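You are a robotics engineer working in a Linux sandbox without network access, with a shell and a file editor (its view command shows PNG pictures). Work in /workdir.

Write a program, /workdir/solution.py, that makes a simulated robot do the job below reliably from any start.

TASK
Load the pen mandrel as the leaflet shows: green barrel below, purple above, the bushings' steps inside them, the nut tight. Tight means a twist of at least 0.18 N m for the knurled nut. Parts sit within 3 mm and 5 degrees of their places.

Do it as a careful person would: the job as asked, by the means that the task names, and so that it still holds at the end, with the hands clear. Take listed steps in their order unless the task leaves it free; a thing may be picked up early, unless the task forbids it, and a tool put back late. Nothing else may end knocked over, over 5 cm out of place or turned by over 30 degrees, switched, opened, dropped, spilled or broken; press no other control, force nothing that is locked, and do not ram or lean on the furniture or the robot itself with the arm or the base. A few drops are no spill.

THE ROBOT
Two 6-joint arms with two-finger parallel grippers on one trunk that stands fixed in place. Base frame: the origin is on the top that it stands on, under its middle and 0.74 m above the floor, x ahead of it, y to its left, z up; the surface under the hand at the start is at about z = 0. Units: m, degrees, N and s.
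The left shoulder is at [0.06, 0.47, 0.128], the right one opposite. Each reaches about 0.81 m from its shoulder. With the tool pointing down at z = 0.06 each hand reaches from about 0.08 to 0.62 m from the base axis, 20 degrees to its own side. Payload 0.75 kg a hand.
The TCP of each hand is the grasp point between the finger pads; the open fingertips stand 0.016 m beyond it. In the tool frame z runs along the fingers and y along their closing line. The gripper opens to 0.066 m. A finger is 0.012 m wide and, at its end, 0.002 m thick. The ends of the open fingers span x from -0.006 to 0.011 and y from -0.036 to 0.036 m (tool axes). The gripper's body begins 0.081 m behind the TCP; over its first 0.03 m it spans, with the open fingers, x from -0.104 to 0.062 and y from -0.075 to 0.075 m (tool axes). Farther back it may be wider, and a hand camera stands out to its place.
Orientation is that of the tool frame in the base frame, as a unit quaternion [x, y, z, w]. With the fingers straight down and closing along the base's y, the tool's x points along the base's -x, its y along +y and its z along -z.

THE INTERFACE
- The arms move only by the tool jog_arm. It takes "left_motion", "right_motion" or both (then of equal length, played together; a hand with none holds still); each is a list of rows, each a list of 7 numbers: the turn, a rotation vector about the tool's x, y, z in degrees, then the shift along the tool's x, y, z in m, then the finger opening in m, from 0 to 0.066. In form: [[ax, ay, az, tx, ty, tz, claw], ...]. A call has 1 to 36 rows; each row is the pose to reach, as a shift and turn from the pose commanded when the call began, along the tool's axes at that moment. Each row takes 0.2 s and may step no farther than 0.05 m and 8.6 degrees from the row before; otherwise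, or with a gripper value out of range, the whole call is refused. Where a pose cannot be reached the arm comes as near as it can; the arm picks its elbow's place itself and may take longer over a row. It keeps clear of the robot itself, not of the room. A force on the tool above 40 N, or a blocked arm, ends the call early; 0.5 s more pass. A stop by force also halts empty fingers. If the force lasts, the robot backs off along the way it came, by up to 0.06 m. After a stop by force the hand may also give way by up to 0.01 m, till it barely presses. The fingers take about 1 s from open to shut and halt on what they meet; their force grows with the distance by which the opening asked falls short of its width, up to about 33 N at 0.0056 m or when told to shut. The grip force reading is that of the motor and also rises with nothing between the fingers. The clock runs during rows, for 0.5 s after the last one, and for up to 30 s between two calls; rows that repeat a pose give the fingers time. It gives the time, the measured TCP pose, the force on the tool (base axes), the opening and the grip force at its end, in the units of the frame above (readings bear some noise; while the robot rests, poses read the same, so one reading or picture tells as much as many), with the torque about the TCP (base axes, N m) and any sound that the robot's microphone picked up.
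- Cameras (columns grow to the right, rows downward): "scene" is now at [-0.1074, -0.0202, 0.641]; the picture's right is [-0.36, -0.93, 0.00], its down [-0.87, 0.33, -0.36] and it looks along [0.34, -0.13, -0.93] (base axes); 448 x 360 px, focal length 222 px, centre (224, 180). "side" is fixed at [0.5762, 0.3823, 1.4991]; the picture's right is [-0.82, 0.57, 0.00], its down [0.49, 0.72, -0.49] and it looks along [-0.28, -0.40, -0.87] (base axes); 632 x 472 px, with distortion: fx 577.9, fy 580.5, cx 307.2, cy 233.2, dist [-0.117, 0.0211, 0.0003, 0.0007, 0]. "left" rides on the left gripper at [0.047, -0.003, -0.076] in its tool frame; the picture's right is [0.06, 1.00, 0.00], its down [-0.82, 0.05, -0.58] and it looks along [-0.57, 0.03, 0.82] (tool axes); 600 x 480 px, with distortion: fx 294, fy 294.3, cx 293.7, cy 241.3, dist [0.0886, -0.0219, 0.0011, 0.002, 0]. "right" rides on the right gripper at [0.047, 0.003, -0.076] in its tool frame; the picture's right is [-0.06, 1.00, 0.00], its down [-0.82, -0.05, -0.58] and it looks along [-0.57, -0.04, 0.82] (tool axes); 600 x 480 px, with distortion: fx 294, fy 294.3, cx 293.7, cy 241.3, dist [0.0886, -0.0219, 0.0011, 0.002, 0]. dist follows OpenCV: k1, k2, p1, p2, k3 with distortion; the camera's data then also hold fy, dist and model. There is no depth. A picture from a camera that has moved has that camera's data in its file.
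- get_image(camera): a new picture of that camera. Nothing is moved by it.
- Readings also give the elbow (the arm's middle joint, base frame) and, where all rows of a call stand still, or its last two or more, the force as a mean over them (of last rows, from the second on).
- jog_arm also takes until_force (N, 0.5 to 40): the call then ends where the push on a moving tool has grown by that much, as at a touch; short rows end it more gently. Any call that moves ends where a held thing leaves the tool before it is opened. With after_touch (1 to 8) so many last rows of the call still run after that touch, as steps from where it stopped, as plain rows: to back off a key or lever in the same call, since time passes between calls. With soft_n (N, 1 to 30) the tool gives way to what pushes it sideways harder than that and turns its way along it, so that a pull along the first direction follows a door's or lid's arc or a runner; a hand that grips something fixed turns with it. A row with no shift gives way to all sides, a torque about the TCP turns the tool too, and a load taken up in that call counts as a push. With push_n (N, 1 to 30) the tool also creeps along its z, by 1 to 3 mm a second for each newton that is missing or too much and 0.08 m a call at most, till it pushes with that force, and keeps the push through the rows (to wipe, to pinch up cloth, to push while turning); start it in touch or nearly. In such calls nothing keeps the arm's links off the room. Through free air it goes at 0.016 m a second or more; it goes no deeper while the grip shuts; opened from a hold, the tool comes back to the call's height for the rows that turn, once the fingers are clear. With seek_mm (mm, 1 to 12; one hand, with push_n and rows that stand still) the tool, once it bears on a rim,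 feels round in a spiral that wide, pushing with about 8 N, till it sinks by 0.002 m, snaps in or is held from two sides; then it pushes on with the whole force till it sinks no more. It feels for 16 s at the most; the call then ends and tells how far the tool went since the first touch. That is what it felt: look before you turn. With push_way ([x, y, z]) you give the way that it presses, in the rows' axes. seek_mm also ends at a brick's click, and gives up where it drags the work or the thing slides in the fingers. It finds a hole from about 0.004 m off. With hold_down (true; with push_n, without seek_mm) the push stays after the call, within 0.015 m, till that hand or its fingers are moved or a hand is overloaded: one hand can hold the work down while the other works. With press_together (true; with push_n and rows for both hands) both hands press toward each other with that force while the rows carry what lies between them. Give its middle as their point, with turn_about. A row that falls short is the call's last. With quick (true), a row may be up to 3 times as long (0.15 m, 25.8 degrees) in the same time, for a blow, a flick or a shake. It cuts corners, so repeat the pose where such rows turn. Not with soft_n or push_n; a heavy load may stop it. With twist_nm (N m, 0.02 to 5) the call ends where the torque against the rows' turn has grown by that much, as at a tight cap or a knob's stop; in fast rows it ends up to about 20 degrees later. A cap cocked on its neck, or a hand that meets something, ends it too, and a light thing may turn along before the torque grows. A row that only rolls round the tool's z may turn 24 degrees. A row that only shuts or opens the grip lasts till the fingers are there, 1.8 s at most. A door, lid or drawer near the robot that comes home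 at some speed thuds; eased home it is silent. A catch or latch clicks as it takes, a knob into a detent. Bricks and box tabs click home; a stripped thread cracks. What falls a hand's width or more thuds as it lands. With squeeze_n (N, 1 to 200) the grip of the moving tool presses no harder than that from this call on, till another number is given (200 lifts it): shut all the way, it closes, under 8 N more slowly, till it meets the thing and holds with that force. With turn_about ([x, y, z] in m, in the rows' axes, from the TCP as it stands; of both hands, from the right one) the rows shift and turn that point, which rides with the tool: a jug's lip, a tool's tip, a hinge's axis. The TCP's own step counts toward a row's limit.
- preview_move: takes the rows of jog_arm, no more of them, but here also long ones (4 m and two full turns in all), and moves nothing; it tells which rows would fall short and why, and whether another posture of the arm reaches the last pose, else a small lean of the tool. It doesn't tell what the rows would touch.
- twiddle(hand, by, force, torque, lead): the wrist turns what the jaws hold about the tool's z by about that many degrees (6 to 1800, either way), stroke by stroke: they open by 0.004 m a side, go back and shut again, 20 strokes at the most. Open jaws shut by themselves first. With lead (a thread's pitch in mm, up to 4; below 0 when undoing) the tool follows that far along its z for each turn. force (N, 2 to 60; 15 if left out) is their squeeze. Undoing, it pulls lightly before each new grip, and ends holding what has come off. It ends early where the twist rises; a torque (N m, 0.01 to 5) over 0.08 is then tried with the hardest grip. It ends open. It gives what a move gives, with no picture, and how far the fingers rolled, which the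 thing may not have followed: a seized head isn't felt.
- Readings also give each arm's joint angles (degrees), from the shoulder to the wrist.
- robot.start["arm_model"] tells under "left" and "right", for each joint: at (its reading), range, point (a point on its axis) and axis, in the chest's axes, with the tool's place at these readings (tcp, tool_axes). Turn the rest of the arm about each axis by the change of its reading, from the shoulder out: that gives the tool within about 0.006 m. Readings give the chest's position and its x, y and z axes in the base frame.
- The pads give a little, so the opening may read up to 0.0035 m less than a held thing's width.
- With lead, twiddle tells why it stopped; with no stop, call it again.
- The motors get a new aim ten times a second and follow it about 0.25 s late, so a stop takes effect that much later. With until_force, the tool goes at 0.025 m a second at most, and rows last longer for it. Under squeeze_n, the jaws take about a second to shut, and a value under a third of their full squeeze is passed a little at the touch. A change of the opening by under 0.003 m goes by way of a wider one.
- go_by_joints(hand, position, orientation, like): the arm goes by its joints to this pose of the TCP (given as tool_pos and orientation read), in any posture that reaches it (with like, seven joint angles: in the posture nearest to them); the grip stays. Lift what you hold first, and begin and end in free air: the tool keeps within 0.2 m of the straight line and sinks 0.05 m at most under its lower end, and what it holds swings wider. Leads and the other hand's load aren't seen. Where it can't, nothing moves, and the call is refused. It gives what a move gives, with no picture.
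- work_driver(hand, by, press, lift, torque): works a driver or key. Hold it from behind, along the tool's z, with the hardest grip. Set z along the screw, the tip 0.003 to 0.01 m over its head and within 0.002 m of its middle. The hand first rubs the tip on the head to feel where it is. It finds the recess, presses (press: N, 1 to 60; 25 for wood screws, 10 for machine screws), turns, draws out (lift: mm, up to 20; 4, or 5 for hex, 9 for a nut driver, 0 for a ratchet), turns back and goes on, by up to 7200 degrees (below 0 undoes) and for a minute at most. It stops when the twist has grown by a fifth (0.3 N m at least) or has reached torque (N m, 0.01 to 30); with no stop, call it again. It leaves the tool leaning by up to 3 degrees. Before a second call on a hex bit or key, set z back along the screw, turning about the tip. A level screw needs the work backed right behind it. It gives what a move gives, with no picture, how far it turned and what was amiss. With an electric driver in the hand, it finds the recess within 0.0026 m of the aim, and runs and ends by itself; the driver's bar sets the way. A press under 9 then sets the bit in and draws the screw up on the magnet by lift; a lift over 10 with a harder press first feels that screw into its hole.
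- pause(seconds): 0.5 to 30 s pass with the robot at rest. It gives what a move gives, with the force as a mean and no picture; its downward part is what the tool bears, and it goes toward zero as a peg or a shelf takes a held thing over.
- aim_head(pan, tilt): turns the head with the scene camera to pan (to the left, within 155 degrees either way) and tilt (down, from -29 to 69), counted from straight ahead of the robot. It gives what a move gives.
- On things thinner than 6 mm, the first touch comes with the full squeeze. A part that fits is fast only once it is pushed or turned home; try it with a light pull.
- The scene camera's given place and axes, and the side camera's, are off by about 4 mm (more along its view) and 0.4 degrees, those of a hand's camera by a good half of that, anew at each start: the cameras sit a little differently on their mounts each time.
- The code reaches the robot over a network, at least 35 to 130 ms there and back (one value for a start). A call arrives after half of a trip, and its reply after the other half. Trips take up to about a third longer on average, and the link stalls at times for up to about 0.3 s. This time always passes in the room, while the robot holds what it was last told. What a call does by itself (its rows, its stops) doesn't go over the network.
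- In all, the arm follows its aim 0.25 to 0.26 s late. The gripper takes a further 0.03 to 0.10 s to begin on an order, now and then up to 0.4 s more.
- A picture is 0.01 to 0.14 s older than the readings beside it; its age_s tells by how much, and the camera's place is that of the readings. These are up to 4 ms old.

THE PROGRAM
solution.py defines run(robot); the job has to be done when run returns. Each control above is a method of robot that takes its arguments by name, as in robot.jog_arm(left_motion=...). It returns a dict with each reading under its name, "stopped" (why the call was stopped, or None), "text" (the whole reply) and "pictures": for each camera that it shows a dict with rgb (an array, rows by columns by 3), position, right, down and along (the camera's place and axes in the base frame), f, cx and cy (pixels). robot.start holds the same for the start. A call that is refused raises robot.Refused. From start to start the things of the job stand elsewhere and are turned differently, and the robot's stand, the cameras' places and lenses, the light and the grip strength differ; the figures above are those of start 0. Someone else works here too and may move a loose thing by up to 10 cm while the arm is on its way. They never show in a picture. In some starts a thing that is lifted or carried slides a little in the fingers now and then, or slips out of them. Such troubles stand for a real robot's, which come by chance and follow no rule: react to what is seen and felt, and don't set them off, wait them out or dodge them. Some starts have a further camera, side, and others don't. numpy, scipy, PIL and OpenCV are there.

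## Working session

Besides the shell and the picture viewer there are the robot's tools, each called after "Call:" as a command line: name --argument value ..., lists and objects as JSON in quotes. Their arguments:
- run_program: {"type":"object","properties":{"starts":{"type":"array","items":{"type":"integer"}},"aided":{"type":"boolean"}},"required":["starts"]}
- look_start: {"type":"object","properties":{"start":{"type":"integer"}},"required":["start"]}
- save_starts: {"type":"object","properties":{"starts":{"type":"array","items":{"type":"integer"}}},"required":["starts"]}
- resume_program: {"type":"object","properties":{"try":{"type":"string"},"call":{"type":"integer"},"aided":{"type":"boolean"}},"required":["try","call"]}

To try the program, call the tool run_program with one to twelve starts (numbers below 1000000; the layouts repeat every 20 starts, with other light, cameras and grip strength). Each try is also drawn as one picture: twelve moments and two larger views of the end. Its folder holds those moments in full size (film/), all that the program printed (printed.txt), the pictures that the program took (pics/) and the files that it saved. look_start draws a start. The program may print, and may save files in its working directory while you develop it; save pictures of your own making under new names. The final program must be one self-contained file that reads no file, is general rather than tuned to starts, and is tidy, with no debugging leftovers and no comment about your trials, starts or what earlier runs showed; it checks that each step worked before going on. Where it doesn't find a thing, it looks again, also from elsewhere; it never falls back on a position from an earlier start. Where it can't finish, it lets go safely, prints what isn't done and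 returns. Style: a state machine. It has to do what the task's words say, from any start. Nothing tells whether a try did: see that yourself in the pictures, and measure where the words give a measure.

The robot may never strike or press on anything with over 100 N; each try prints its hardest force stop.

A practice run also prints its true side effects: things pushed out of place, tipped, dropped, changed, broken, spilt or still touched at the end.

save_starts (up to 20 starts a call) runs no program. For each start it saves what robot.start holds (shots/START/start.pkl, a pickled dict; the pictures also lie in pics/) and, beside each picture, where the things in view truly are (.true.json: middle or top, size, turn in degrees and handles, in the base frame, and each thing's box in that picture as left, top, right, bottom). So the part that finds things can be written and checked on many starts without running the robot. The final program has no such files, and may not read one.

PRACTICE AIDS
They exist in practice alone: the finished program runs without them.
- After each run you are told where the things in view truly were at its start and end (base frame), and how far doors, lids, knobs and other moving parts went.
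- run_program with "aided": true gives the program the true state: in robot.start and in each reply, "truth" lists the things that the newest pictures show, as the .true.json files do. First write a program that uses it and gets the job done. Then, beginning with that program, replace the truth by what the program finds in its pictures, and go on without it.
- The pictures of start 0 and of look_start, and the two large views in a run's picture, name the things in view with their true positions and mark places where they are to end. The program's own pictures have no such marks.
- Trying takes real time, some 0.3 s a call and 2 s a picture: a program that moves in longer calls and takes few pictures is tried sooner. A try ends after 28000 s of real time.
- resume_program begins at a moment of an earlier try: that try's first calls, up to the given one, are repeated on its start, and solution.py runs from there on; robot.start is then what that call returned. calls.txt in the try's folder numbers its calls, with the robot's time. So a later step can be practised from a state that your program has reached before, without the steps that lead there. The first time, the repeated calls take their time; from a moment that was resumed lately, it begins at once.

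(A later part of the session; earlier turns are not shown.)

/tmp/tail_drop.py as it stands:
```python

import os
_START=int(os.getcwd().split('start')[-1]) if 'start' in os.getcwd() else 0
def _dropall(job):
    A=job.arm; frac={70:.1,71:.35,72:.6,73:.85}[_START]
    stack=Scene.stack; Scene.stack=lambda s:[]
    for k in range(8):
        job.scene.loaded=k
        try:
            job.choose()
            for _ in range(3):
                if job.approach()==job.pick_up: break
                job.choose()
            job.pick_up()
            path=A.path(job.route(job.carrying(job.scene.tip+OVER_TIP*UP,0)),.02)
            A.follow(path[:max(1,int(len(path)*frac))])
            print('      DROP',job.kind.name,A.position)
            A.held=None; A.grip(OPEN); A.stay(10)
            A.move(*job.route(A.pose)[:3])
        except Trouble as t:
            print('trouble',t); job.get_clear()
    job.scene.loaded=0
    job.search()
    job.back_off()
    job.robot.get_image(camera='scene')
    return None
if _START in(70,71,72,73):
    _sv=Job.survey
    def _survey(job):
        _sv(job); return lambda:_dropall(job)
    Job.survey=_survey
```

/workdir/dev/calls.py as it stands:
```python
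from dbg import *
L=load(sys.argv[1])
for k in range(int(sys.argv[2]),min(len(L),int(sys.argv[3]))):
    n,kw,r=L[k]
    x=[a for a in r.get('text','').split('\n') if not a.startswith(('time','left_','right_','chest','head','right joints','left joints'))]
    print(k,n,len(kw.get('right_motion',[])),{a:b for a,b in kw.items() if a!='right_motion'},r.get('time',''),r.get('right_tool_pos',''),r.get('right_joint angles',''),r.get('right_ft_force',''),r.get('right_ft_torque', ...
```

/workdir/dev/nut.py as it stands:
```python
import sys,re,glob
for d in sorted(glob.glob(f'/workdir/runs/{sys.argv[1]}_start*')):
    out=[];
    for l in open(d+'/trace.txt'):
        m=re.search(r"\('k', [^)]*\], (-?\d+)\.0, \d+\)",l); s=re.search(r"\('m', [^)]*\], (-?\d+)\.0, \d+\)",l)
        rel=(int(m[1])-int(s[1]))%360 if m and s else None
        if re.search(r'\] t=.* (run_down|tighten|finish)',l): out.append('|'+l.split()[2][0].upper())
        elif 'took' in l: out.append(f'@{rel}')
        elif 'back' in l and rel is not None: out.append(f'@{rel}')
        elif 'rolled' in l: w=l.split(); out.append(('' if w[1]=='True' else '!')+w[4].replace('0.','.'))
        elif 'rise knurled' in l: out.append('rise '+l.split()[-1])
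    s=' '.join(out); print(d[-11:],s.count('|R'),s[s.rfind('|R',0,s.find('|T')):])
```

Call:
run_program --starts '[70,71,72,73,63,64,65,66,67,68,69,74]' --aided true

```text
start 70: the program ran to its end; ended at 302 s after 250 calls; force stops 0; side effects: none; picture: runs/018_start70/film.png
truly, at the start (base frame, m): black spacer middle [0.165, -0.12, 0.024], turned 90.0 degrees; green pen barrel middle [0.235, -0.37, 0.041], turned 90.0 degrees; purple pen barrel middle [0.235, -0.09, 0.036], turned 90.0 degrees; black spacer middle [0.165, -0.34, 0.024], turned 90.0 degrees; knurled nut middle [0.2, -0.46, 0.023], turned -90.0 degrees; mandrel leaflet middle [0.437, -0.287, 0.133], turned -83.0 degrees; blue t-shirt middle [0.342, 0.233, 0.031]; mandrel stand middle [0.2, -0.23, 0.126], turned -90.0 degrees; red t-shirt middle [0.668, -0.323, 0.031]; mandrel parts board middle [0.2, -0.23, 0.013], turned -90.0 degrees; folded green t-shirt middle [0.095, 0.195, 0.031], turned -89.0 degrees; folded green t-shirt middle [0.105, 0.199, 0.01], turned -91.0 degrees
truly, at the end (base frame, m): black spacer middle [0.165, -0.121, 0.024], turned 91.0 degrees; green pen barrel middle [0.262, -0.345, 0.024], turned 135.0 degrees; purple pen barrel middle [0.235, -0.09, 0.036], turned 97.0 degrees; black spacer middle [0.182, -0.316, 0.023], turned 147.0 degrees; knurled nut middle [0.203, -0.458, 0.023], turned -93.0 degrees; blue t-shirt middle [0.342, 0.233, 0.031]; mandrel leaflet middle [0.437, -0.287, 0.133], turned -83.0 degrees; mandrel stand middle [0.2, -0.23, 0.126], turned -90.0 degrees; mandrel parts board middle [0.2, -0.23, 0.013], turned -90.0 degrees; folded green t-shirt middle [0.095, 0.195, 0.031], turned -89.0 degrees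; folded green t-shirt middle [0.105, 0.199, 0.01], turned -91.0 degrees

start 71: the program ran to its end; ended at 317 s after 218 calls; force stops 0; side effects: none; picture: runs/018_start71/film.png
truly, at the start (base frame, m): black spacer middle [0.165, -0.12, 0.024], turned 90.0 degrees; green pen barrel middle [0.235, -0.37, 0.041], turned 90.0 degrees; double bushing middle [0.165, 0.0, 0.03], turned 90.0 degrees; purple pen barrel middle [0.235, -0.09, 0.036], turned 90.0 degrees; end bushing middle [0.165, -0.06, 0.027], turned 90.0 degrees; black spacer middle [0.165, -0.34, 0.024], turned 90.0 degrees; knurled nut middle [0.2, -0.46, 0.023], turned -90.0 degrees; mandrel leaflet middle [0.423, -0.319, 0.133], turned -91.0 degrees; blue t-shirt middle [0.342, 0.233, 0.031]; mandrel stand middle [0.2, -0.23, 0.126], turned -90.0 degrees; mandrel parts board middle [0.2, -0.23, 0.013], turned -90.0 degrees; folded green t-shirt middle [0.095, 0.195, 0.031], turned -89.0 degrees
truly, at the end (base frame, m): black spacer middle [0.064, -0.133, 0.01], turned 99.0 degrees; green pen barrel middle [0.264, -0.342, 0.024], turned 133.0 degrees; double bushing middle [0.087, -0.043, 0.008], turned 92.0 degrees; purple pen barrel middle [0.195, -0.106, 0.024], turned 95.0 degrees; end bushing middle [0.192, -0.08, 0.022], turned 60.0 degrees; black spacer middle [0.259, -0.318, 0.023], turned 118.0 degrees; knurled nut middle [0.216, -0.46, 0.023], turned -92.0 degrees; mandrel leaflet middle [0.423, -0.319, 0.133], turned -91.0 degrees; blue t-shirt middle [0.342, 0.233, 0.031]; mandrel stand middle [0.2, -0.23, 0.126], turned -90.0 degrees; mandrel parts board middle [0.2, -0.23, 0.013], turned -90.0 degrees; folded green t-shirt middle [0.095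, 0.195, 0.031], turned -89.0 degrees; red t-shirt middle [0.668, -0.323, 0.031]

start 72: the program ran to its end; ended at 320 s after 204 calls; force stops 0; side effects: none; picture: runs/018_start72/film.png
truly, at the start (base frame, m): black spacer middle [0.165, -0.12, 0.024], turned 90.0 degrees; green pen barrel middle [0.235, -0.37, 0.041], turned 90.0 degrees; purple pen barrel middle [0.235, -0.09, 0.036], turned 90.0 degrees; black spacer middle [0.165, -0.34, 0.024], turned 90.0 degrees; knurled nut middle [0.2, -0.46, 0.023], turned -90.0 degrees; mandrel leaflet middle [0.432, -0.263, 0.133], turned -89.0 degrees; blue t-shirt middle [0.342, 0.233, 0.031]; mandrel stand middle [0.2, -0.23, 0.126], turned -90.0 degrees; red t-shirt middle [0.668, -0.323, 0.031]; mandrel parts board middle [0.2, -0.23, 0.013], turned -90.0 degrees; folded green t-shirt middle [0.095, 0.195, 0.031], turned -89.0 degrees; folded green t-shirt middle [0.105, 0.199, 0.01], turned -91.0 degrees
truly, at the end (base frame, m): black spacer middle [0.136, -0.077, 0.023], turned 37.0 degrees; green pen barrel middle [0.201, -0.327, 0.024], turned 33.0 degrees; double bushing middle [0.131, -0.12, 0.022], turned -3.0 degrees; purple pen barrel middle [0.256, -0.12, 0.024], turned 63.0 degrees; black spacer middle [0.151, -0.282, 0.025], turned -112.0 degrees; knurled nut middle [0.232, -0.407, 0.023], turned -97.0 degrees; blue t-shirt middle [0.342, 0.233, 0.031]; mandrel leaflet middle [0.432, -0.263, 0.133], turned -89.0 degrees; mandrel stand middle [0.2, -0.23, 0.126], turned -90.0 degrees; mandrel parts board middle [0.2, -0.23, 0.013], turned -90.0 degrees; red t-shirt middle [0.668, -0.323, 0.031]; folded green t-shirt middle [0.095, 0.195, 0.031], turned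 -89.0 degrees; folded green t-shirt middle [0.105, 0.199, 0.01], turned -91.0 degrees
[168] trouble the knurled nut is not where it was

start 73: the program ran to its end; ended at 349 s after 308 calls; force stops 0; side effects: none; picture: runs/018_start73/film.png
truly, at the start (base frame, m): black spacer middle [0.165, -0.12, 0.024], turned 90.0 degrees; end bushing middle [0.165, -0.4, 0.025], turned 90.0 degrees; green pen barrel middle [0.235, -0.37, 0.041], turned 90.0 degrees; double bushing middle [0.165, 0.0, 0.03], turned 90.0 degrees; purple pen barrel middle [0.235, -0.09, 0.036], turned 90.0 degrees; end bushing middle [0.165, -0.06, 0.027], turned 90.0 degrees; black spacer middle [0.165, -0.34, 0.024], turned 90.0 degrees; knurled nut middle [0.2, -0.46, 0.023], turned -90.0 degrees; mandrel leaflet middle [0.433, -0.316, 0.133], turned -81.0 degrees; blue t-shirt middle [0.342, 0.233, 0.031]; red t-shirt middle [0.668, -0.323, 0.031]; mandrel stand middle [0.2, -0.23, 0.126], turned -90.0 degrees; mandrel parts board middle [0.2, -0.23, 0.013], turned -90.0 degrees; folded green t-shirt middle [0.095, 0.195, 0.031], turned -89.0 degrees; folded green t-shirt middle [0.105, 0.199, 0.01], turned -91.0 degrees
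truly, at the end (base frame, m): black spacer middle [0.28, 0.148, 0.009], turned -174.0 degrees; end bushing middle [0.13, -0.385, 0.022], turned 134.0 degrees; green pen barrel middle [0.32, -0.366, 0.01], turned 11.0 degrees; double bushing middle [0.15, -0.147, 0.022], turned 29.0 degrees; purple pen barrel middle [0.321, -0.062, 0.01], turned 110.0 degrees; end bushing middle [0.001, -0.069, 0.008], turned 146.0 degrees; black spacer middle [0.23, -0.492, 0.023], turned -92.0 degrees; knurled nut middle [0.231, -0.24, 0.047], turned -48.0 degrees; mandrel leaflet middle [0.433, -0.316, 0.133], turned -81.0 degrees; blue t-shirt middle [0.342, 0.233, 0.031]; mandrel stand middle [0.2, -0.23, 0.126], turned -90.0 degrees; mandrel parts board middle [0.2, -0.23, 0.013], turned -90.0 degrees; folded green t-shirt middle [0.095, 0.195, 0.031], turned -89.0 degrees; folded green t-shirt middle [0.105, 0.199, 0.01], turned -91.0 degrees; red t-shirt middle [0.668, -0.323, 0.031]

start 63: the program ran to its end; ended at 884 s after 556 calls; force stops 0; side effects: none; picture: runs/018_start63/film.png
truly, at the start (base frame, m): black spacer middle [0.165, -0.12, 0.024], turned 90.0 degrees; end bushing middle [0.165, -0.4, 0.025], turned 90.0 degrees; green pen barrel middle [0.235, -0.37, 0.041], turned 90.0 degrees; double bushing middle [0.165, 0.0, 0.03], turned 90.0 degrees; purple pen barrel middle [0.235, -0.09, 0.036], turned 90.0 degrees; end bushing middle [0.165, -0.06, 0.027], turned 90.0 degrees; black spacer middle [0.165, -0.34, 0.024], turned 90.0 degrees; knurled nut middle [0.2, -0.46, 0.023], turned -90.0 degrees; mandrel leaflet middle [0.439, -0.282, 0.133], turned -95.0 degrees; blue t-shirt middle [0.342, 0.233, 0.031]; mandrel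 stand middle [0.2, -0.23, 0.126], turned -90.0 degrees; red t-shirt middle [0.668, -0.323, 0.031]; mandrel parts board middle [0.2, -0.23, 0.013], turned -90.0 degrees; folded green t-shirt middle [0.095, 0.195, 0.031], turned -89.0 degrees; folded green t-shirt middle [0.105, 0.199, 0.01], turned -91.0 degrees
truly, at the end (base frame, m): black spacer middle [0.198, -0.226, 0.22], turned 41.0 degrees; end bushing middle [0.198, -0.226, 0.08], turned 126.0 degrees; green pen barrel middle [0.198, -0.226, 0.111], turned 126.0 degrees; double bushing middle [0.198, -0.226, 0.145], turned 66.0 degrees; purple pen barrel middle [0.198, -0.226, 0.174], turned 82.0 degrees; end bushing middle [0.198, -0.226, 0.199], turned 71.0 degrees; black spacer middle [0.198, -0.226, 0.06], turned 126.0 degrees; knurled nut middle [0.198, -0.226, 0.239], turned 8.0 degrees; mandrel stand middle [0.198, -0.226, 0.126], turned -95.0 degrees; mandrel parts board middle [0.2, -0.23, 0.013], turned -90.0 degrees; blue t-shirt middle [0.342, 0.233, 0.031]; mandrel leaflet middle [0.439, -0.282, 0.133], turned -95.0 degrees; folded green t-shirt middle [0.095, 0.195, 0.031], turned -89.0 degrees; folded green t-shirt middle [0.105, 0.199, 0.01], turned -91.0 degrees
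[181] the double bushing is not to be seen
[215] the double bushing is not to be seen
[360] the part left the fingers

start 64: the program ran to its end; ended at 679 s after 446 calls; force stops 0; side effects: none; picture: runs/018_start64/film.png
truly, at the start (base frame, m): black spacer middle [0.165, -0.12, 0.024], turned 90.0 degrees; green pen barrel middle [0.235, -0.37, 0.041], turned 90.0 degrees; purple pen barrel middle [0.235, -0.09, 0.036], turned 90.0 degrees; black spacer middle [0.165, -0.34, 0.024], turned 90.0 degrees; knurled nut middle [0.2, -0.46, 0.023], turned -90.0 degrees; mandrel leaflet middle [0.424, -0.329, 0.133], turned -98.0 degrees; blue t-shirt middle [0.342, 0.233, 0.031]; red t-shirt middle [0.668, -0.323, 0.031]; mandrel stand middle [0.2, -0.23, 0.126], turned -90.0 degrees; mandrel parts board middle [0.2, -0.23, 0.013], turned -90.0 degrees; folded green t-shirt middle [0.095, 0.195, 0.031], turned -89.0 degrees; folded green t-shirt middle [0.105, 0.199, 0.01], turned -91.0 degrees
truly, at the end (base frame, m): black spacer middle [0.199, -0.227, 0.22], turned 74.0 degrees; end bushing middle [0.199, -0.227, 0.08], turned 126.0 degrees; green pen barrel middle [0.199, -0.227, 0.111], turned 126.0 degrees; double bushing middle [0.199, -0.227, 0.145], turned 65.0 degrees; purple pen barrel middle [0.199, -0.227, 0.174], turned 80.0 degrees; end bushing middle [0.199, -0.227, 0.199], turned 69.0 degrees; black spacer middle [0.199, -0.227, 0.06], turned 126.0 degrees; knurled nut middle [0.199, -0.227, 0.239], turned 21.0 degrees; mandrel stand middle [0.199, -0.227, 0.126], turned -93.0 degrees; blue t-shirt middle [0.342, 0.233, 0.031]; mandrel parts board middle [0.2, -0.23, 0.013], turned -90.0 degrees; mandrel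 leaflet middle [0.424, -0.329, 0.133], turned -98.0 degrees; folded green t-shirt middle [0.095, 0.195, 0.031], turned -89.0 degrees; folded green t-shirt middle [0.105, 0.199, 0.01], turned -91.0 degrees

start 65: the program ran to its end; ended at 761 s after 589 calls; force stops 0; side effects: none; picture: runs/018_start65/film.png
truly, at the start (base frame, m): black spacer middle [0.165, -0.12, 0.024], turned 90.0 degrees; green pen barrel middle [0.235, -0.37, 0.041], turned 90.0 degrees; purple pen barrel middle [0.235, -0.09, 0.036], turned 90.0 degrees; black spacer middle [0.165, -0.34, 0.024], turned 90.0 degrees; knurled nut middle [0.2, -0.46, 0.023], turned -90.0 degrees; mandrel leaflet middle [0.429, -0.304, 0.133], turned -82.0 degrees; blue t-shirt middle [0.342, 0.233, 0.031]; red t-shirt middle [0.668, -0.323, 0.031]; mandrel stand middle [0.2, -0.23, 0.126], turned -90.0 degrees; mandrel parts board middle [0.2, -0.23, 0.013], turned -90.0 degrees; folded green t-shirt middle [0.095, 0.195, 0.031], turned -89.0 degrees; folded green t-shirt middle [0.105, 0.199, 0.01], turned -91.0 degrees
truly, at the end (base frame, m): black spacer middle [0.2, -0.231, 0.22], turned 72.0 degrees; end bushing middle [0.201, -0.231, 0.08], turned 92.0 degrees; green pen barrel middle [0.201, -0.231, 0.111], turned 127.0 degrees; double bushing middle [0.201, -0.231, 0.145], turned 54.0 degrees; purple pen barrel middle [0.2, -0.231, 0.174], turned 80.0 degrees; end bushing middle [0.2, -0.231, 0.199], turned 55.0 degrees; black spacer middle [0.201, -0.231, 0.06], turned 164.0 degrees; knurled nut middle [0.2, -0.231, 0.239], turned 34.0 degrees; mandrel stand middle [0.2, -0.231, 0.126], turned -92.0 degrees; blue t-shirt middle [0.342, 0.233, 0.031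]; mandrel parts board middle [0.2, -0.23, 0.013], turned -90.0 degrees; mandrel leaflet middle [0.429, -0.304, 0.133], turned -82.0 degrees; folded green t-shirt middle [0.095, 0.195, 0.031], turned -89.0 degrees; folded green t-shirt middle [0.105, 0.199, 0.01], turned -91.0 degrees

start 66: the program ran to its end; ended at 709 s after 436 calls; force stops 0; side effects: none; picture: runs/018_start66/film.png
truly, at the start (base frame, m): black spacer middle [0.165, -0.12, 0.024], turned 90.0 degrees; end bushing middle [0.165, -0.4, 0.025], turned 90.0 degrees; green pen barrel middle [0.235, -0.37, 0.041], turned 90.0 degrees; double bushing middle [0.165, 0.0, 0.03], turned 90.0 degrees; purple pen barrel middle [0.235, -0.09, 0.036], turned 90.0 degrees; end bushing middle [0.165, -0.06, 0.027], turned 90.0 degrees; black spacer middle [0.165, -0.34, 0.024], turned 90.0 degrees; knurled nut middle [0.2, -0.46, 0.023], turned -90.0 degrees; mandrel leaflet middle [0.436, -0.315, 0.133], turned -97.0 degrees; blue t-shirt middle [0.342, 0.233, 0.031]; mandrel stand middle [0.2, -0.23, 0.126], turned -90.0 degrees; red t-shirt middle [0.668, -0.323, 0.031]; mandrel parts board middle [0.2, -0.23, 0.013], turned -90.0 degrees; folded green t-shirt middle [0.095, 0.195, 0.031], turned -89.0 degrees; folded green t-shirt middle [0.105, 0.199, 0.01], turned -91.0 degrees
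truly, at the end (base frame, m): black spacer middle [0.203, -0.233, 0.22], turned 69.0 degrees; end bushing middle [0.203, -0.233, 0.08], turned 125.0 degrees; green pen barrel middle [0.203, -0.232, 0.111], turned 127.0 degrees; double bushing middle [0.203, -0.232, 0.145], turned 65.0 degrees; purple pen barrel middle [0.203, -0.232, 0.174], turned 80.0 degrees; end bushing middle [0.203, -0.232, 0.199], turned 68.0 degrees; black spacer middle [0.203, -0.233, 0.06], turned 126.0 degrees; knurled nut middle [0.202, -0.233, 0.239], turned 31.0 degrees; mandrel stand middle [0.202, -0.233, 0.126], turned -94.0 degrees; mandrel parts board middle [0.2, -0.23, 0.013], turned -90.0 degrees; blue t-shirt middle [0.342, 0.233, 0.031]; mandrel leaflet middle [0.436, -0.315, 0.133], turned -97.0 degrees; folded green t-shirt middle [0.095, 0.195, 0.031], turned -89.0 degrees; folded green t-shirt middle [0.105, 0.199, 0.01], turned -91.0 degrees

start 67: the program ran to its end; ended at 752 s after 483 calls; force stops 0; side effects: none; picture: runs/018_start67/film.png
truly, at the start (base frame, m): black spacer middle [0.165, -0.12, 0.024], turned 90.0 degrees; green pen barrel middle [0.235, -0.37, 0.041], turned 90.0 degrees; double bushing middle [0.165, 0.0, 0.03], turned 90.0 degrees; purple pen barrel middle [0.235, -0.09, 0.036], turned 90.0 degrees; end bushing middle [0.165, -0.06, 0.027], turned 90.0 degrees; black spacer middle [0.165, -0.34, 0.024], turned 90.0 degrees; knurled nut middle [0.2, -0.46, 0.023], turned -90.0 degrees; mandrel leaflet middle [0.419, -0.269, 0.133], turned -91.0 degrees; blue t-shirt middle [0.342, 0.233, 0.031]; mandrel stand middle [0.2, -0.23, 0.126], turned -90.0 degrees; mandrel parts board middle [0.2, -0.23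, 0.013], turned -90.0 degrees; folded green t-shirt middle [0.095, 0.195, 0.031], turned -89.0 degrees
truly, at the end (base frame, m): black spacer middle [0.201, -0.231, 0.22], turned 68.0 degrees; end bushing middle [0.201, -0.231, 0.08], turned 126.0 degrees; green pen barrel middle [0.202, -0.231, 0.111], turned 125.0 degrees; double bushing middle [0.201, -0.231, 0.145], turned 64.0 degrees; purple pen barrel middle [0.201, -0.231, 0.174], turned 78.0 degrees; end bushing middle [0.201, -0.231, 0.199], turned 65.0 degrees; black spacer middle [0.201, -0.231, 0.06], turned 126.0 degrees; knurled nut middle [0.201, -0.231, 0.239], turned 30.0 degrees; mandrel stand middle [0.201, -0.231, 0.126], turned -95.0 degrees; mandrel parts board middle [0.2, -0.23, 0.013], turned -90.0 degrees; blue t-shirt middle [0.342, 0.233, 0.031]; mandrel leaflet middle [0.419, -0.269, 0.133], turned -91.0 degrees; folded green t-shirt middle [0.095, 0.195, 0.031], turned -89.0 degrees; folded green t-shirt middle [0.105, 0.199, 0.01], turned -91.0 degrees

start 68: the program ran to its end; ended at 733 s after 491 calls; force stops 0; side effects: none; picture: runs/018_start68/film.png
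truly, at the start (base frame, m): black spacer middle [0.165, -0.12, 0.024], turned 90.0 degrees; green pen barrel middle [0.235, -0.37, 0.041], turned 90.0 degrees; double bushing middle [0.165, 0.0, 0.03], turned 90.0 degrees; purple pen barrel middle [0.235, -0.09, 0.036], turned 90.0 degrees; end bushing middle [0.165, -0.06, 0.027], turned 90.0 degrees; black spacer middle [0.165, -0.34, 0.024], turned 90.0 degrees; knurled nut middle [0.2, -0.46, 0.023], turned -90.0 degrees; mandrel leaflet middle [0.421, -0.331, 0.133], turned -95.0 degrees; blue t-shirt middle [0.342, 0.233, 0.031]; mandrel stand middle [0.2, -0.23, 0.126], turned -90.0 degrees; mandrel parts board middle [0.2, -0.23, 0.013], turned -90.0 degrees; folded green t-shirt middle [0.095, 0.195, 0.031], turned -89.0 degrees
truly, at the end (base frame, m): black spacer middle [0.199, -0.228, 0.22], turned 70.0 degrees; end bushing middle [0.199, -0.228, 0.08], turned 128.0 degrees; green pen barrel middle [0.199, -0.227, 0.111], turned 127.0 degrees; double bushing middle [0.199, -0.228, 0.145], turned 64.0 degrees; purple pen barrel middle [0.199, -0.227, 0.174], turned 79.0 degrees; end bushing middle [0.199, -0.228, 0.199], turned 48.0 degrees; black spacer middle [0.199, -0.228, 0.06], turned 128.0 degrees; knurled nut middle [0.199, -0.228, 0.239], turned 30.0 degrees; mandrel stand middle [0.199, -0.228, 0.126], turned -94.0 degrees; blue t-shirt middle [0.342, 0.233, 0.031]; mandrel parts board middle [0.2, -0.23, 0.013], turned -90.0 degrees; mandrel leaflet middle [0.421, -0.331, 0.133], turned -95.0 degrees; folded green t-shirt middle [0.095, 0.195, 0.031], turned -89.0 degrees

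start 69: the program ran to its end; ended at 761 s after 535 calls; force stops 0; side effects: none; picture: runs/018_start69/film.png
truly, at the start (base frame, m): green pen barrel middle [0.235, -0.37, 0.041], turned 90.0 degrees; purple pen barrel middle [0.235, -0.09, 0.036], turned 90.0 degrees; black spacer middle [0.165, -0.34, 0.024], turned 90.0 degrees; knurled nut middle [0.2, -0.46, 0.023], turned -90.0 degrees; mandrel leaflet middle [0.425, -0.275, 0.133], turned -87.0 degrees; blue t-shirt middle [0.342, 0.233, 0.031]; mandrel stand middle [0.2, -0.23, 0.126], turned -90.0 degrees; red t-shirt middle [0.668, -0.323, 0.031]; mandrel parts board middle [0.2, -0.23, 0.013], turned -90.0 degrees; folded green t-shirt middle [0.095, 0.195, 0.031], turned -89.0 degrees; folded green t-shirt middle [0.105, 0.199, 0.01], turned -91.0 degrees
truly, at the end (base frame, m): black spacer middle [0.2, -0.229, 0.22], turned 74.0 degrees; end bushing middle [0.2, -0.229, 0.08], turned 71.0 degrees; green pen barrel middle [0.2, -0.228, 0.111], turned 131.0 degrees; double bushing middle [0.2, -0.229, 0.145], turned 67.0 degrees; purple pen barrel middle [0.2, -0.229, 0.174], turned 84.0 degrees; end bushing middle [0.2, -0.229, 0.199], turned 72.0 degrees; black spacer middle [0.2, -0.229, 0.06], turned 124.0 degrees; knurled nut middle [0.2, -0.229, 0.239], turned 37.0 degrees; mandrel stand middle [0.2, -0.229, 0.126], turned -92.0 degrees; blue t-shirt middle [0.342, 0.233, 0.031]; mandrel parts board middle [0.2, -0.23, 0.013], turned -90.0 degrees; mandrel leaflet middle [0.425, -0.275, 0.133], turned -87.0 degrees; folded green t-shirt middle [0.095, 0.195, 0.031], turned -89.0 degrees; folded green t-shirt middle [0.105, 0.199, 0.01], turned -91.0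 degrees

start 74: the program ran to its end; ended at 730 s after 477 calls; force stops 0; side effects: none; picture: runs/018_start74/film.png
truly, at the start (base frame, m): black spacer middle [0.165, -0.12, 0.024], turned 90.0 degrees; green pen barrel middle [0.235, -0.37, 0.041], turned 90.0 degrees; purple pen barrel middle [0.235, -0.09, 0.036], turned 90.0 degrees; black spacer middle [0.165, -0.34, 0.024], turned 90.0 degrees; knurled nut middle [0.2, -0.46, 0.023], turned -90.0 degrees; mandrel leaflet middle [0.405, -0.276, 0.133], turned -86.0 degrees; blue t-shirt middle [0.342, 0.233, 0.031]; red t-shirt middle [0.668, -0.323, 0.031]; mandrel stand middle [0.2, -0.23, 0.126], turned -90.0 degrees; mandrel parts board middle [0.2, -0.23, 0.013], turned -90.0 degrees; folded green t-shirt middle [0.095, 0.195, 0.031], turned -89.0 degrees; folded green t-shirt middle [0.105, 0.199, 0.01], turned -91.0 degrees
truly, at the end (base frame, m): black spacer middle [0.205, -0.235, 0.22], turned 67.0 degrees; end bushing middle [0.205, -0.235, 0.08], turned 86.0 degrees; green pen barrel middle [0.205, -0.234, 0.111], turned 122.0 degrees; double bushing middle [0.205, -0.235, 0.145], turned 62.0 degrees; purple pen barrel middle [0.205, -0.234, 0.174], turned 87.0 degrees; end bushing middle [0.205, -0.235, 0.199], turned 49.0 degrees; black spacer middle [0.205, -0.235, 0.06], turned 124.0 degrees; knurled nut middle [0.205, -0.235, 0.239], turned 28.0 degrees; mandrel stand middle [0.205, -0.235, 0.126], turned -98.0 degrees; blue t-shirt middle [0.342, 0.233, 0.031]; mandrel parts board middle [0.2, -0.23, 0.013], turned -90.0 degrees; mandrel leaflet middle [0.405, -0.276, 0.133], turned -86.0 degrees; folded green t-shirt middle [0.095, 0.195,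 0.031], turned -89.0 degrees; folded green t-shirt middle [0.105, 0.199, 0.01], turned -91.0 degrees
```

```bash
cd /workdir; python dev/stats.py 018; python dev/nut.py 018 | tail -12; grep -n -A16 "scene Scene" runs/018_start63/trace.txt | grep -v "locate\|settle\|truth" | cut -c1-220 | head -70
```

```text
t63 cal 0.82 held q0.64 slide1.5 tip3 rod 2.3 q0.60 loc 0.54 nut 0.56 rise -0.2..1.2 recover:double  search:double  recover:double  search:double  feel_in:black s recover:knurled search:knurled
t64 cal 0.86 held q0.76 slide2.8 tip2 rod 2.6 q0.51 loc 0.61 nut 0.57 rise -0.8..1.2 
t65 cal 0.86 held q0.70 slide3.3 tip1 rod 1.6 q0.65 loc 0.64 nut 0.57 rise -0.2..1.5 feel_in:upper e
t66 cal 0.77 held q0.69 slide2.5 tip3 rod 3.5 q0.59 loc 0.63 nut 0.54 rise 0.0..1.0 feel_in:knurled
t67 cal 0.87 held q0.69 slide1.6 tip2 rod 1.8 q0.67 loc 0.60 nut 0.60 rise -0.5..1.0 
t68 cal 0.84 held q0.65 slide0.6 tip1 rod 2.8 q0.60 loc 0.57 nut 0.56 rise -0.8..1.2 
t69 cal 0.59 held q0.69 slide4.8 tip1 rod 4.4 q0.62 loc 0.54 nut 0.56 rise -0.5..1.2 feel_in:knurled
t70 cal 0.86 held q0.00 slide0.0 tip0 rod 0.0 q0.00 loc 0.63 nut 0.00 rise 9.0..9.0 search:black s back_off:black s
t71 cal 0.89 held q0.00 slide0.0 tip0 rod 0.0 q0.00 loc 0.61 nut 0.00 rise 9.0..9.0 search:black s back_off:black s
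t72 cal 0.87 held q0.00 slide0.0 tip0 rod 0.0 q0.00 loc 0.66 nut 0.00 rise 9.0..9.0 search:black s back_off:black s
t73 cal 0.86 held q0.00 slide0.0 tip0 rod 0.0 q0.00 loc 0.60 nut 0.00 rise 9.0..9.0 search:black s back_off:black s
t74 cal 0.87 held q0.68 slide1.1 tip1 rod 3.6 q0.67 loc 0.58 nut 0.59 rise -0.5..1.5 feel_in:green b feel_in:double 
018_start63 7 |R @15 !-.05 |T @116 .06 -.02 .08 .17 .17 .19 .25 .24 .28 .24 .32 .29 rise 0.5 |F
018_start64 7 |R @15 !-.08 |T @126 .18 .23 .24 .21 .25 .32 .29 rise 0.5 |F
018_start65 7 |R @14 !-.14 |T @148 .12 .06 .0 .09 .15 .16 .18 .18 .2 .27 .25 .27 |T @134 .24 .28 .29 .28 .34 rise 1.0 |F
018_start66 7 |R @17 !-.07 |T @147 .15 .12 .16 .14 .09 .08 .02 .1 .14 .17 .18 .17 |T @137 .2 .22 .24 .24 .26 .27 .31 .32 rise 1.0 |F
018_start67 7 |R @16 !-.06 |T @146 .16 .14 .15 .21 .15 .14 .07 .07 .0 .01 .1 .16 |T @139 .19 .2 .24 .27 .26 .29 .28 .32 rise 1.0 |F
018_start68 7 |R @18 !-.11 |T @148 .15 .14 .16 .17 .19 .2 .14 .06 .03 .16 .17 .24 |T @137 .22 .22 .22 .26 .26 .31 .36 rise 1.0 |F
018_start69 7 |R @16 !-.08 |T @142 .2 .19 .08 .06 .07 .01 .02 .15 .23 .21 .23 .22 |T @136 .22 .22 .28 .28 .24 .17 .17 .17 .11 .09 .03 .04 |T @132 .25 .29 .28 .29 rise 0.5 |F
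018_start70 0 
018_start71 0 
018_start72 0 
018_start73 0 
018_start74 7 |R @18 !-.17 |T @148 .18 .14 .2 .18 .2 .26 .25 .26 .26 .29 .22 .21 |T @131 .14 .25 .32 .32 rise 1.2 |F
11:      scene Scene(board=array([ 0.2009, -0.2305,  0.016 ]), yaw=np.float64(89.84462656159955), foot=array([ 0.2008, -0.2306,  0.016 ]), loaded=0)
12-       [ 0.1651 -0.3407  0.014 ] {'black spacer': 0.74, 'lower end bushing': 0.46, 'upper end bushing': 0.46, 'double bushing': 0.41}
13-       [ 0.2353 -0.3708  0.014 ] {'green barrel': 0.73}
14-       [ 0.1659 -0.1206  0.014 ] {'black spacer': 0.72, 'upper end bushing': 0.42, 'lower end bushing': 0.42, 'double bushing': 0.39}
15-       [ 0.2005 -0.4613  0.014 ] {'knurled nut': 0.71}
16-       [ 0.1654 -0.401   0.014 ] {'lower end bushing': 0.65, 'upper end bushing': 0.56, 'double bushing': 0.53, 'black spacer': 0.42}
17-       [ 0.2369 -0.0907  0.014 ] {'purple barrel': 0.64}
18-       [ 0.1668 -0.0602  0.016 ] {'upper end bushing': 0.62, 'double bushing': 0.53, 'lower end bushing': 0.46, 'black spacer': 0.41}
19-[26] t=58.2 choose black spacer
20-[26] t=58.2 approach black spacer
21-      hold swing -30 lean 0 edge 0.0
26-[33] t=88.6 pick_up black spacer
--
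135:      scene Scene(board=array([ 0.2009, -0.2305,  0.016 ]), yaw=np.float64(89.84462656159955), foot=array([ 0.2008, -0.2306,  0.016 ]), loaded=3)
136-       [ 0.2004 -0.4613  0.014 ] {'knurled nut': 0.77, 'upper end bushing': 0.2, 'double bushing': 0.14}
137-       [ 0.1665 -0.1199  0.014 ] {'black spacer': 0.7, 'upper end bushing': 0.44, 'double bushing': 0.41}
138-       [ 0.1663 -0.0593  0.016 ] {'upper end bushing': 0.66, 'double bushing': 0.57, 'black spacer': 0.48}
139-       [ 0.2372 -0.0904  0.014 ] {'purple barrel': 0.62, 'double bushing': 0.19, 'upper end bushing': 0.18}
140-[215] t=275.7 choose double bushing
141-the double bushing is not to be seen
142-[215] t=275.7 recover double bushing
143-[215] t=275.7 get_clear double bushing
144-[217] t=297.4 take_stock double bushing
145-      rod [-0.2 -0.   0.   0.3  0.4  0. ] agr 0.79
147-      rise double bushing None
148-[219] t=301.7 search double bushing
149:      scene Scene(board=array([ 0.2009, -0.2305,  0.016 ]), yaw=np.float64(89.84462656159955), foot=array([ 0.2008, -0.2306,  0.016 ]), loaded=3)
150-       [ 0.1661 -0.0602  0.016 ] {'upper end bushing': 0.79, 'double bushing': 0.68, 'black spacer': 0.56}
151-       [ 0.2007 -0.4616  0.014 ] {'knurled nut': 0.74}
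152-       [ 0.1659 -0.1201  0.014 ] {'black spacer': 0.73, 'upper end bushing': 0.46, 'double bushing': 0.43}
153-       [ 0.2367 -0.0904  0.014 ] {'purple barrel': 0.6, 'black spacer': 0.18}
154-       [0.166  0.0005 0.016 ] {'upper end bushing': 0.55, 'double bushing': 0.54, 'black spacer': 0.35}
155-[249] t=338.1 choose double bushing
156-[249] t=338.1 approach double bushing
157-      hold swing 0 lean 0 edge 0.0
161-[253] t=364.4 pick_up double bushing
164-   [258] {'squeeze_n': 200} p [0.1687 0.0029 0.0433] f [-0.2, 2.1, 5.8] tz 0.0 w 0.0147 
165-      r_read 0.4815 [77.1 31.4 80.6  0.8 68.2 -2.9]
--
291:      scene Scene(board=array([ 0.2009, -0.2305,  0.016 ]), yaw=np.float64(89.84462656159955), foot=array([ 0.2008, -0.2306,  0.016 ]), loaded=7)
292-       [ 0.2112 -0.4566  0.014 ] {'knurled nut': 0.75}
293-[394] t=585.5 choose knurled nut
294-[394] t=585.5 approach knurled nut
295-      hold swing 0 lean 0 edge -3.0
297-[397] t=595.9 pick_up knurled nut
300-   [404] {'squeeze_n': 200} p [ 0.2121 -0.4574  0.0345] f [3.2, 0.5, -0.2] tz 0.0 w 0.0267 
301-      r_read 0.1491 [  4.3 -26.1 155.6   1.4  50.8  -4.3]
302-[405] t=604.5 carry knurled nut
303-      held 0.73 foot by [ 1.1  0.1 -0.8] axis [-0. -0.] -> [-2.8  0. ]
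304-      rod [ 0.1 -0.  -0.   0.6 -0.  -0.5] agr 0.72
306-[407] t=609.3 start_nut knurled nut
```

```bash
cd /workdir && grep -n -B22 -A30 "the part left the fingers" runs/018_start63/trace.txt | cut -c1-240; cd dev; python calls.py 018_start63 352 364 | cut -c1-300
```

```text
261-   [336] {'until_force': 18} p [ 0.2034 -0.2259  0.2548] f [1.9, 5.1, 5.5] tz -0.01 w 0.0176 
262-      down_to 0.2300 left 3.6
263-[336] t=497.4 feel_in black spacer
264-   [337] {'push_n': 8, 'seek_mm': 4} p [ 0.2039 -0.2273  0.231 ] f [2.5, 10.1, 13.0] tz -0.03 w 0.0174 ['the right tool went since the first touch: [0.0007, -0.0007, -0.0011]']
265-[337] t=515.8 lower black spacer
266-   [338] {'until_force': 18} p [ 0.2039 -0.227   0.2309] f [-2.1, -0.1, 3.9] tz -0.02 w 0.0174 
267-      down_to 0.2110 left -1.3
268-[338] t=516.6 let_go black spacer
269-[340] t=519.1 check black spacer
270-      rod [-0.2  0.2 -0.   1.3  0.6  0.1] agr 0.64
271-      truth: [ 0.201 -0.23 ] yaw -89.0 black spacer [0.0, 0.0] z[0.21, 0.23] t0; end bushing [0.0, 0.0] z[0.07, 0.091] t0; green pen barrel [0.0, 0.0] z[0.084, 0.138] t0; double bushing [0.0, 0.0] z[0.131, 0.159] t0; purple pen barrel [
272-      rise black spacer -0.2
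273-[342] t=523.3 choose knurled nut
274-[342] t=523.3 approach knurled nut
275-      hold swing 0 lean -8 edge -3.0
276-      locate knurled nut 0.60 by [ 0.9 -0.2 -0.6]
277-[354] t=532.4 pick_up knurled nut
278-      locate knurled nut 0.58 by [-0.2  0.1  0.2]
279-      settle True [-0.1  0.1 -0.1  0.6  0.4 -0.6]
280-   [358] {'squeeze_n': 200} p [ 0.2016 -0.4625  0.0355] f [-0.4, 1.7, 4.2] tz 0.0 w 0.0271 
281-      r_read 0.1372 [  2.7 -21.9 152.9   1.3  57.2  -4.2]
282-[359] t=538.7 carry knurled nut
283:the part left the fingers
284-[360] t=541.1 recover knurled nut
285-[360] t=541.1 get_clear knurled nut
286-[362] t=544.4 take_stock knurled nut
287-      rod [-0.1  0.1 -0.   1.4  0.4  0.1] agr 0.68
288-      truth: [ 0.201 -0.23 ] yaw -89.0 black spacer [0.0, 0.0] z[0.21, 0.23] t0; end bushing [0.0, 0.0] z[0.07, 0.091] t0; green pen barrel [0.0, 0.0] z[0.084, 0.138] t0; double bushing [0.0, 0.0] z[0.131, 0.159] t0; purple pen barrel [
289-      rise knurled nut None
290-[364] t=549.1 search knurled nut
291-      scene Scene(board=array([ 0.2009, -0.2305,  0.016 ]), yaw=np.float64(89.84462656159955), foot=array([ 0.2008, -0.2306,  0.016 ]), loaded=7)
292-       [ 0.2112 -0.4566  0.014 ] {'knurled nut': 0.75}
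293-[394] t=585.5 choose knurled nut
294-[394] t=585.5 approach knurled nut
295-      hold swing 0 lean 0 edge -3.0
296-      locate knurled nut 0.66 by [-0.  -0.2 -0.4]
297-[397] t=595.9 pick_up knurled nut
298-      locate knurled nut 0.63 by [ 1.2 -0.1 -0.5]
299-      settle True [-0.1  0.1 -0.1 -0.5  0.3 -0.5]
300-   [404] {'squeeze_n': 200} p [ 0.2121 -0.4574  0.0345] f [3.2, 0.5, -0.2] tz 0.0 w 0.0267 
301-      r_read 0.1491 [  4.3 -26.1 155.6   1.4  50.8  -4.3]
302-[405] t=604.5 carry knurled nut
303-      held 0.73 foot by [ 1.1  0.1 -0.8] axis [-0. -0.] -> [-2.8  0. ]
304-      rod [ 0.1 -0.  -0.   0.6 -0.  -0.5] agr 0.72
305-      truth: [ 0.201 -0.23 ] yaw -89.0 black spacer [0.0, 0.0] z[0.21, 0.23] t0; end bushing [0.0, 0.0] z[0.07, 0.091] t0; green pen barrel [0.0, 0.0] z[0.084, 0.138] t0; double bushing [0.0, 0.0] z[0.131, 0.159] t0; purple pen barrel [
306-[407] t=609.3 start_nut knurled nut
307-      settle True [-0.2  0.4 -0.1  0.5  0.1 -0.6]
308-   [414] {'until_force': 18} p [ 0.2016 -0.2302  0.2559] f [1.4, 3.4, 11.6] tz -0.02 w 0.0265 
309-      down_to 0.2340 left 1.3
310-[416] t=624.9 run_down knurled nut
311-      settle True [ 0.  -0.2  0.3 -0.3 -0.1  0.1]
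312-      locate knurled nut 0.66 by [0.3 1.  0.3]
313-      settle True [-0.2 -0.1 -0.3  0.2 -1.   1. ]
352 preview_move 15 {}      ['every row is in reach']
353 jog_arm 25 {} 532.4 [0.2041, -0.4587, 0.0845] [2.3, -28.5, 0.0, 146.0, 1.7, 71.5, -4.3] [1.1, 0.3, 4.6] [-0.13, 0.25, 0.03] []
354 get_image 0 {'camera': 'right'}      
355 jog_arm 5 {} 534.4 [0.2012, -0.4571, 0.0445] [3.3, -23.5, 0.0, 151.6, 1.6, 60.5, -3.6] [1.9, -1.0, 3.0] [0.05, 0.2, -0.02] []
356 get_image 0 {'camera': 'right'}      
357 jog_arm 1 {} 535.5 [0.2009, -0.4591, 0.0345] [3.0, -22.0, 0.0, 152.8, 1.3, 57.3, -3.8] [2.0, 1.0, 4.8] [0.08, 0.22, -0.07] []
358 jog_arm 3 {'squeeze_n': 200} 537.1 [0.2007, -0.4596, 0.034] [2.7, -21.9, 0.0, 152.9, 1.3, 57.2, -4.2] [-0.4, 1.7, 4.2] [0.0, 0.07, 0.0] []
359 jog_arm 5 {} 538.7 [0.2023, -0.4599, 0.0542] [2.7, -25.2, 0.0, 150.4, 1.1, 63.1, -4.0] [-0.9, -0.3, -6.3] [0.07, -0.22, -0.03] []
360 jog_arm 21 {} 541.1 [0.2239, -0.4592, 0.2344] [2.8, -31.8, 0.0, 118.4, 0.9, 101.4, -3.6] [4.8, 0.8, 3.7] [0.02, 0.14, 0.02] ['stopped in row 9 (right hand): the held thing left the tool; the commanded pose is now the measured one']
361 jog_arm 3 {} 542.9 [0.2235, -0.4594, 0.2335] [2.9, -31.9, 0.0, 118.6, 0.7, 101.3, -3.4] [4.1, 0.6, 2.8] [-0.1, 0.13, 0.03] []
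362 jog_arm 5 {} 544.4 [0.2283, -0.4589, 0.2879] [2.9, -29.6, 0.0, 106.6, 0.8, 110.9, -3.0] [-4.4, 0.0, -6.2] [-0.03, -0.17, 0.01] []
363 jog_arm 20 {} 549.1 [0.1739, -0.2743, 0.1872] [58.4, -56.7, 0.0, 150.2, 2.5, 40.1, -5.5] [1.0, 3.7, 4.7] [-0.27, 0.02, 0.0] []
```

```bash
cd /workdir && cat dev/dbg.py dev/mont.py; head -20 runs/018_start69/trace.txt | cut -c1-200; grep "  rod" runs/018_start69/trace.txt | head -20; ls runs/018_start63/pics | head -20
```

```text
import sys,glob,pickle
sys.path.insert(0,'/workdir/dev')
src=''.join(open(f).read() for f in sorted(glob.glob('/workdir/src/*.py')))
exec(compile(src,'src','exec'),globals())
from mont import mont
np.set_printoptions(precision=4, suppress=True, linewidth=200)
def overlay(pic,edges,sc=1,around=None,half=60,col=(0,0,255),im=None,flip=True):
    if im is None:
        im=cv2.resize((255*(pic.rgb[...,::-1]/255.)**.75).astype(np.uint8),None,fx=sc,fy=sc,interpolation=cv2.INTER_CUBIC)
    uv=pic.project(edges[:,:3]); ok=pic.shows(uv)
    for u in (uv[ok]+.5)*sc-.5: cv2.circle(im,(int(round(u[0]*16)),int(round(u[1]*16))),10 if sc<2 else 16,col,-1,cv2.LINE_AA,4)
    if around is not None:
        c=(np.clip(pic.project(around),half,pic.size-half)*sc).astype(int); h=half*sc
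        im=im[c[1]-h:c[1]+h,c[0]-h:c[0]+h]
    return im[::-1,::-1].copy() if flip else im
def load(run):
    L=pickle.load(open(f'/workdir/runs/{run}/log.pkl','rb'))
    for n,kw,r in L:
        for p in (r.get('pictures') or {}).values(): p['rgb']=cv2.imdecode(p['rgb'],1)
    return L
def scatter(x,y,c=None,W=300,H=240,title=''):
    im=np.full((H,W,3),255,np.uint8); x=np.asarray(x);y=np.asarray(y); mx=abs(x).max()*1.1+1e-9; my=abs(y).max()*1.1+1e-9
    cv2.line(im,(0,H//2),(W,H//2),(200,)*3); cv2.line(im,(W//2,0),(W//2,H),(200,)*3); cv2.rectangle(im,(0,0),(W-1,H-1),(0,0,0))
    for i in range(len(x)):
        k=0 if c is None else float(np.clip(c[i],-1,1))
        cv2.circle(im,(int(W/2*(1+x[i]/mx)),int(H/2*(1-y[i]/my))),3,(int(255*max(-k,0)),int(200*(1-abs(k))),int(255*max(k,0))),-1,cv2.LINE_AA)
    cv2.putText(im,f'{title} x{mx:.2f} y{my:.2f}',(3,14),0,.45,(0,0,0)); return im
class Fake: pass
def pictures_of(run):
    L=load(run); r=Fake(); r.start=L[0][2]; A=Arm(r); A.find_fingers(A.picture(r.start['pictures']['right'])); P=[]
    for k,(n,kw,rep) in enumerate(L):
        if 'right_tool_pos' in rep: A.read(rep)
        if n=='get_image' and 'right' in rep['pictures']: P.append(A.picture(rep['pictures']['right'])); P[-1].call=k; P[-1].opening=A.opening
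    return L,A,P
def survey_of(run):
    out,b,y,f=pickle.load(open(f'/workdir/runs/{run}/survey.pkl','rb')); sc=Scene(b,y,f); P=[]
    for d in out:
        p=Picture(dict(rgb=d['rgb'],position=d['eye'],right=d['axes'][:,0],down=d['axes'][:,1],along=d['axes'][:,2],f=d['focal'][0],fy=d['focal'][1],cx=d['centre'][0],cy=d['centre'][1],dist=d['dist']))
        p.blocked=d['blocked']; p.balance(sc.board_points()); P.append(p)
    return P,sc
def topic(d):
    p=Picture(dict(rgb=d['rgb'],position=d['eye'],right=d['axes'][:,0],down=d['axes'][:,1],along=d['axes'][:,2],f=d['focal'][0],fy=d['focal'][1],cx=d['centre'][0],cy=d['centre'][1],dist=d['dist']))
    p.blocked=d['blocked']; return p
import sys,cv2,numpy as np
def mont(files,out,cols=3,scale=1.0,rot=False,label=True):
    ims=[]
    for f in files:
        im=cv2.imread(f) if isinstance(f,str) else f
        if rot: im=im[::-1,::-1].copy()
        im=cv2.resize(im,None,fx=scale,fy=scale,interpolation=cv2.INTER_CUBIC if scale>1 else cv2.INTER_AREA)
        if label and isinstance(f,str): cv2.putText(im,f.split('/')[-1][:-4],(3,14),0,0.5,(0,255,255),1)
        ims.append(im)
    H=max(i.shape[0] for i in ims);W=max(i.shape[1] for i in ims)
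    rows=(len(ims)+cols-1)//cols
    o=np.zeros((rows*H,cols*W,3),np.uint8)
    for k,i in enumerate(ims): o[k//cols*H:k//cols*H+i.shape[0],k%cols*W:k%cols*W+i.shape[1]]=i
    cv2.imwrite(out,o)
if __name__=='__main__':
    mont(sys.argv[5:],sys.argv[1],int(sys.argv[2]),float(sys.argv[3]),sys.argv[4]=='r')
[0] t=None find_mandrel black spacer
[1] t=None survey black spacer
      cal [0.59] [ 0.3 -0.4 -2.5  2.6 -0.2]
      cal [0.61 0.7 ] [-0.  -0.3 -2.3  3.3  3.5]
      cal [0.62 0.77 0.72] [-0.7  0.4 -2.1  3.5  0.1]
      cal [0.83 0.95 0.89 0.88] [-0.6  0.3 -2.5  3.6  0.6]
      cal [0.91 0.94 0.91 0.83 0.61] [-0.6 -0.2 -2.5  3.8  0.3]
      cal [0.9  0.94 0.9  0.78 0.73 0.8 ] [-0.8  0.  -2.5  3.7  0.1]
      cal [0.77 0.95 0.81 0.45 0.6  0.47 0.55] [ 0.4 -0.9 -2.4  4.   0.3]
      cal [0.76 0.95 0.82 0.51 0.56 0.37 0.63 0.5 ] [ 0.3 -0.8 -2.4  4.   0.4]
      scene Scene(board=array([ 0.1956, -0.2346,  0.016 ]), yaw=np.float64(89.15051134766648), foot=array([ 0.1948, -0.2346,  0.016 ]), loaded=0)
       [ 0.2284 -0.3758  0.014 ] {'green barrel': 0.79}
       [ 0.1917 -0.4668  0.014 ] {'knurled nut': 0.77, 'upper end bushing': 0.21, 'lower end bushing': 0.2, 'double bushing': 0.17}
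       [ 0.1575 -0.345   0.014 ] {'black spacer': 0.73, 'upper end bushing': 0.52, 'lower end bushing': 0.49, 'double bushing': 0.47}
       [ 0.1609 -0.1242  0.014 ] {'black spacer': 0.71, 'upper end bushing': 0.45, 'lower end bushing': 0.44, 'double bushing': 0.39}
       [ 0.232  -0.0938  0.014 ] {'purple barrel': 0.7}
       [ 0.1619 -0.0626  0.016 ] {'upper end bushing': 0.66, 'double bushing': 0.57, 'lower end bushing': 0.45, 'black spacer': 0.42}
       [ 0.157  -0.4056  0.014 ] {'lower end bushing': 0.61, 'double bushing': 0.57, 'upper end bushing': 0.51, 'black spacer': 0.29}
       [ 0.1622 -0.002   0.016 ] {'double bushing': 0.56, 'upper end bushing': 0.53, 'lower end bushing': 0.48, 'black spacer': 0.42}
[26] t=59.8 choose black spacer
      rod [-0.  -0.3 -0.  -0.3 -0.1 -0.6] agr 0.88
      rod [-0.2 -0.3 -0.  -0.2 -0.4 -0.2] agr 0.80
      rod [-0.1 -0.2 -0.   0.   0.7 -0.4] agr 0.81
      rod [-0.1 -0.3 -0.  -0.3 -0.8 -0.3] agr 0.80
      rod [ 0.  -0.3 -0.  -0.2  0.3 -0.5] agr 0.81
      rod [-0.3 -0.3 -0.  -0.2 -0.5 -0.2] agr 0.77
      rod [-0.  -0.3 -0.  -0.2 -0.  -0.5] agr 0.82
      rod [-0.7  0.1 -0.   0.9  0.7  0.5] agr 0.73
      rod [-0.1 -0.3 -0.  -0.1  0.4 -0.5] agr 0.83
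      rod [-0.7  0.1  0.   0.8  0.7  0.4] agr 0.71
      rod [-0.  -0.3  0.  -0.3  0.3 -0.4] agr 0.76
      rod [-0.7  0.1 -0.   0.9  1.1  0.2] agr 0.75
      rod [-0.1 -0.3 -0.  -0.3  0.2 -0.4] agr 0.79
      rod [-0.7  0.  -0.   0.9  0.8  0.1] agr 0.62
      rod [-0.  -0.3  0.  -0.2  0.3 -0.4] agr 0.88
      rod [-0.4 -0.   0.   2.   3.9  0.5] agr 0.71
000_left.json
000_left.png
000_right.json
000_right.png
000_scene.json
000_scene.png
000_side.json
000_side.png
001_scene.json
001_scene.png
002_right.json
002_right.png
006_right.json
006_right.png
010_right.json
010_right.png
014_right.json
014_right.png
018_right.json
018_right.png
```

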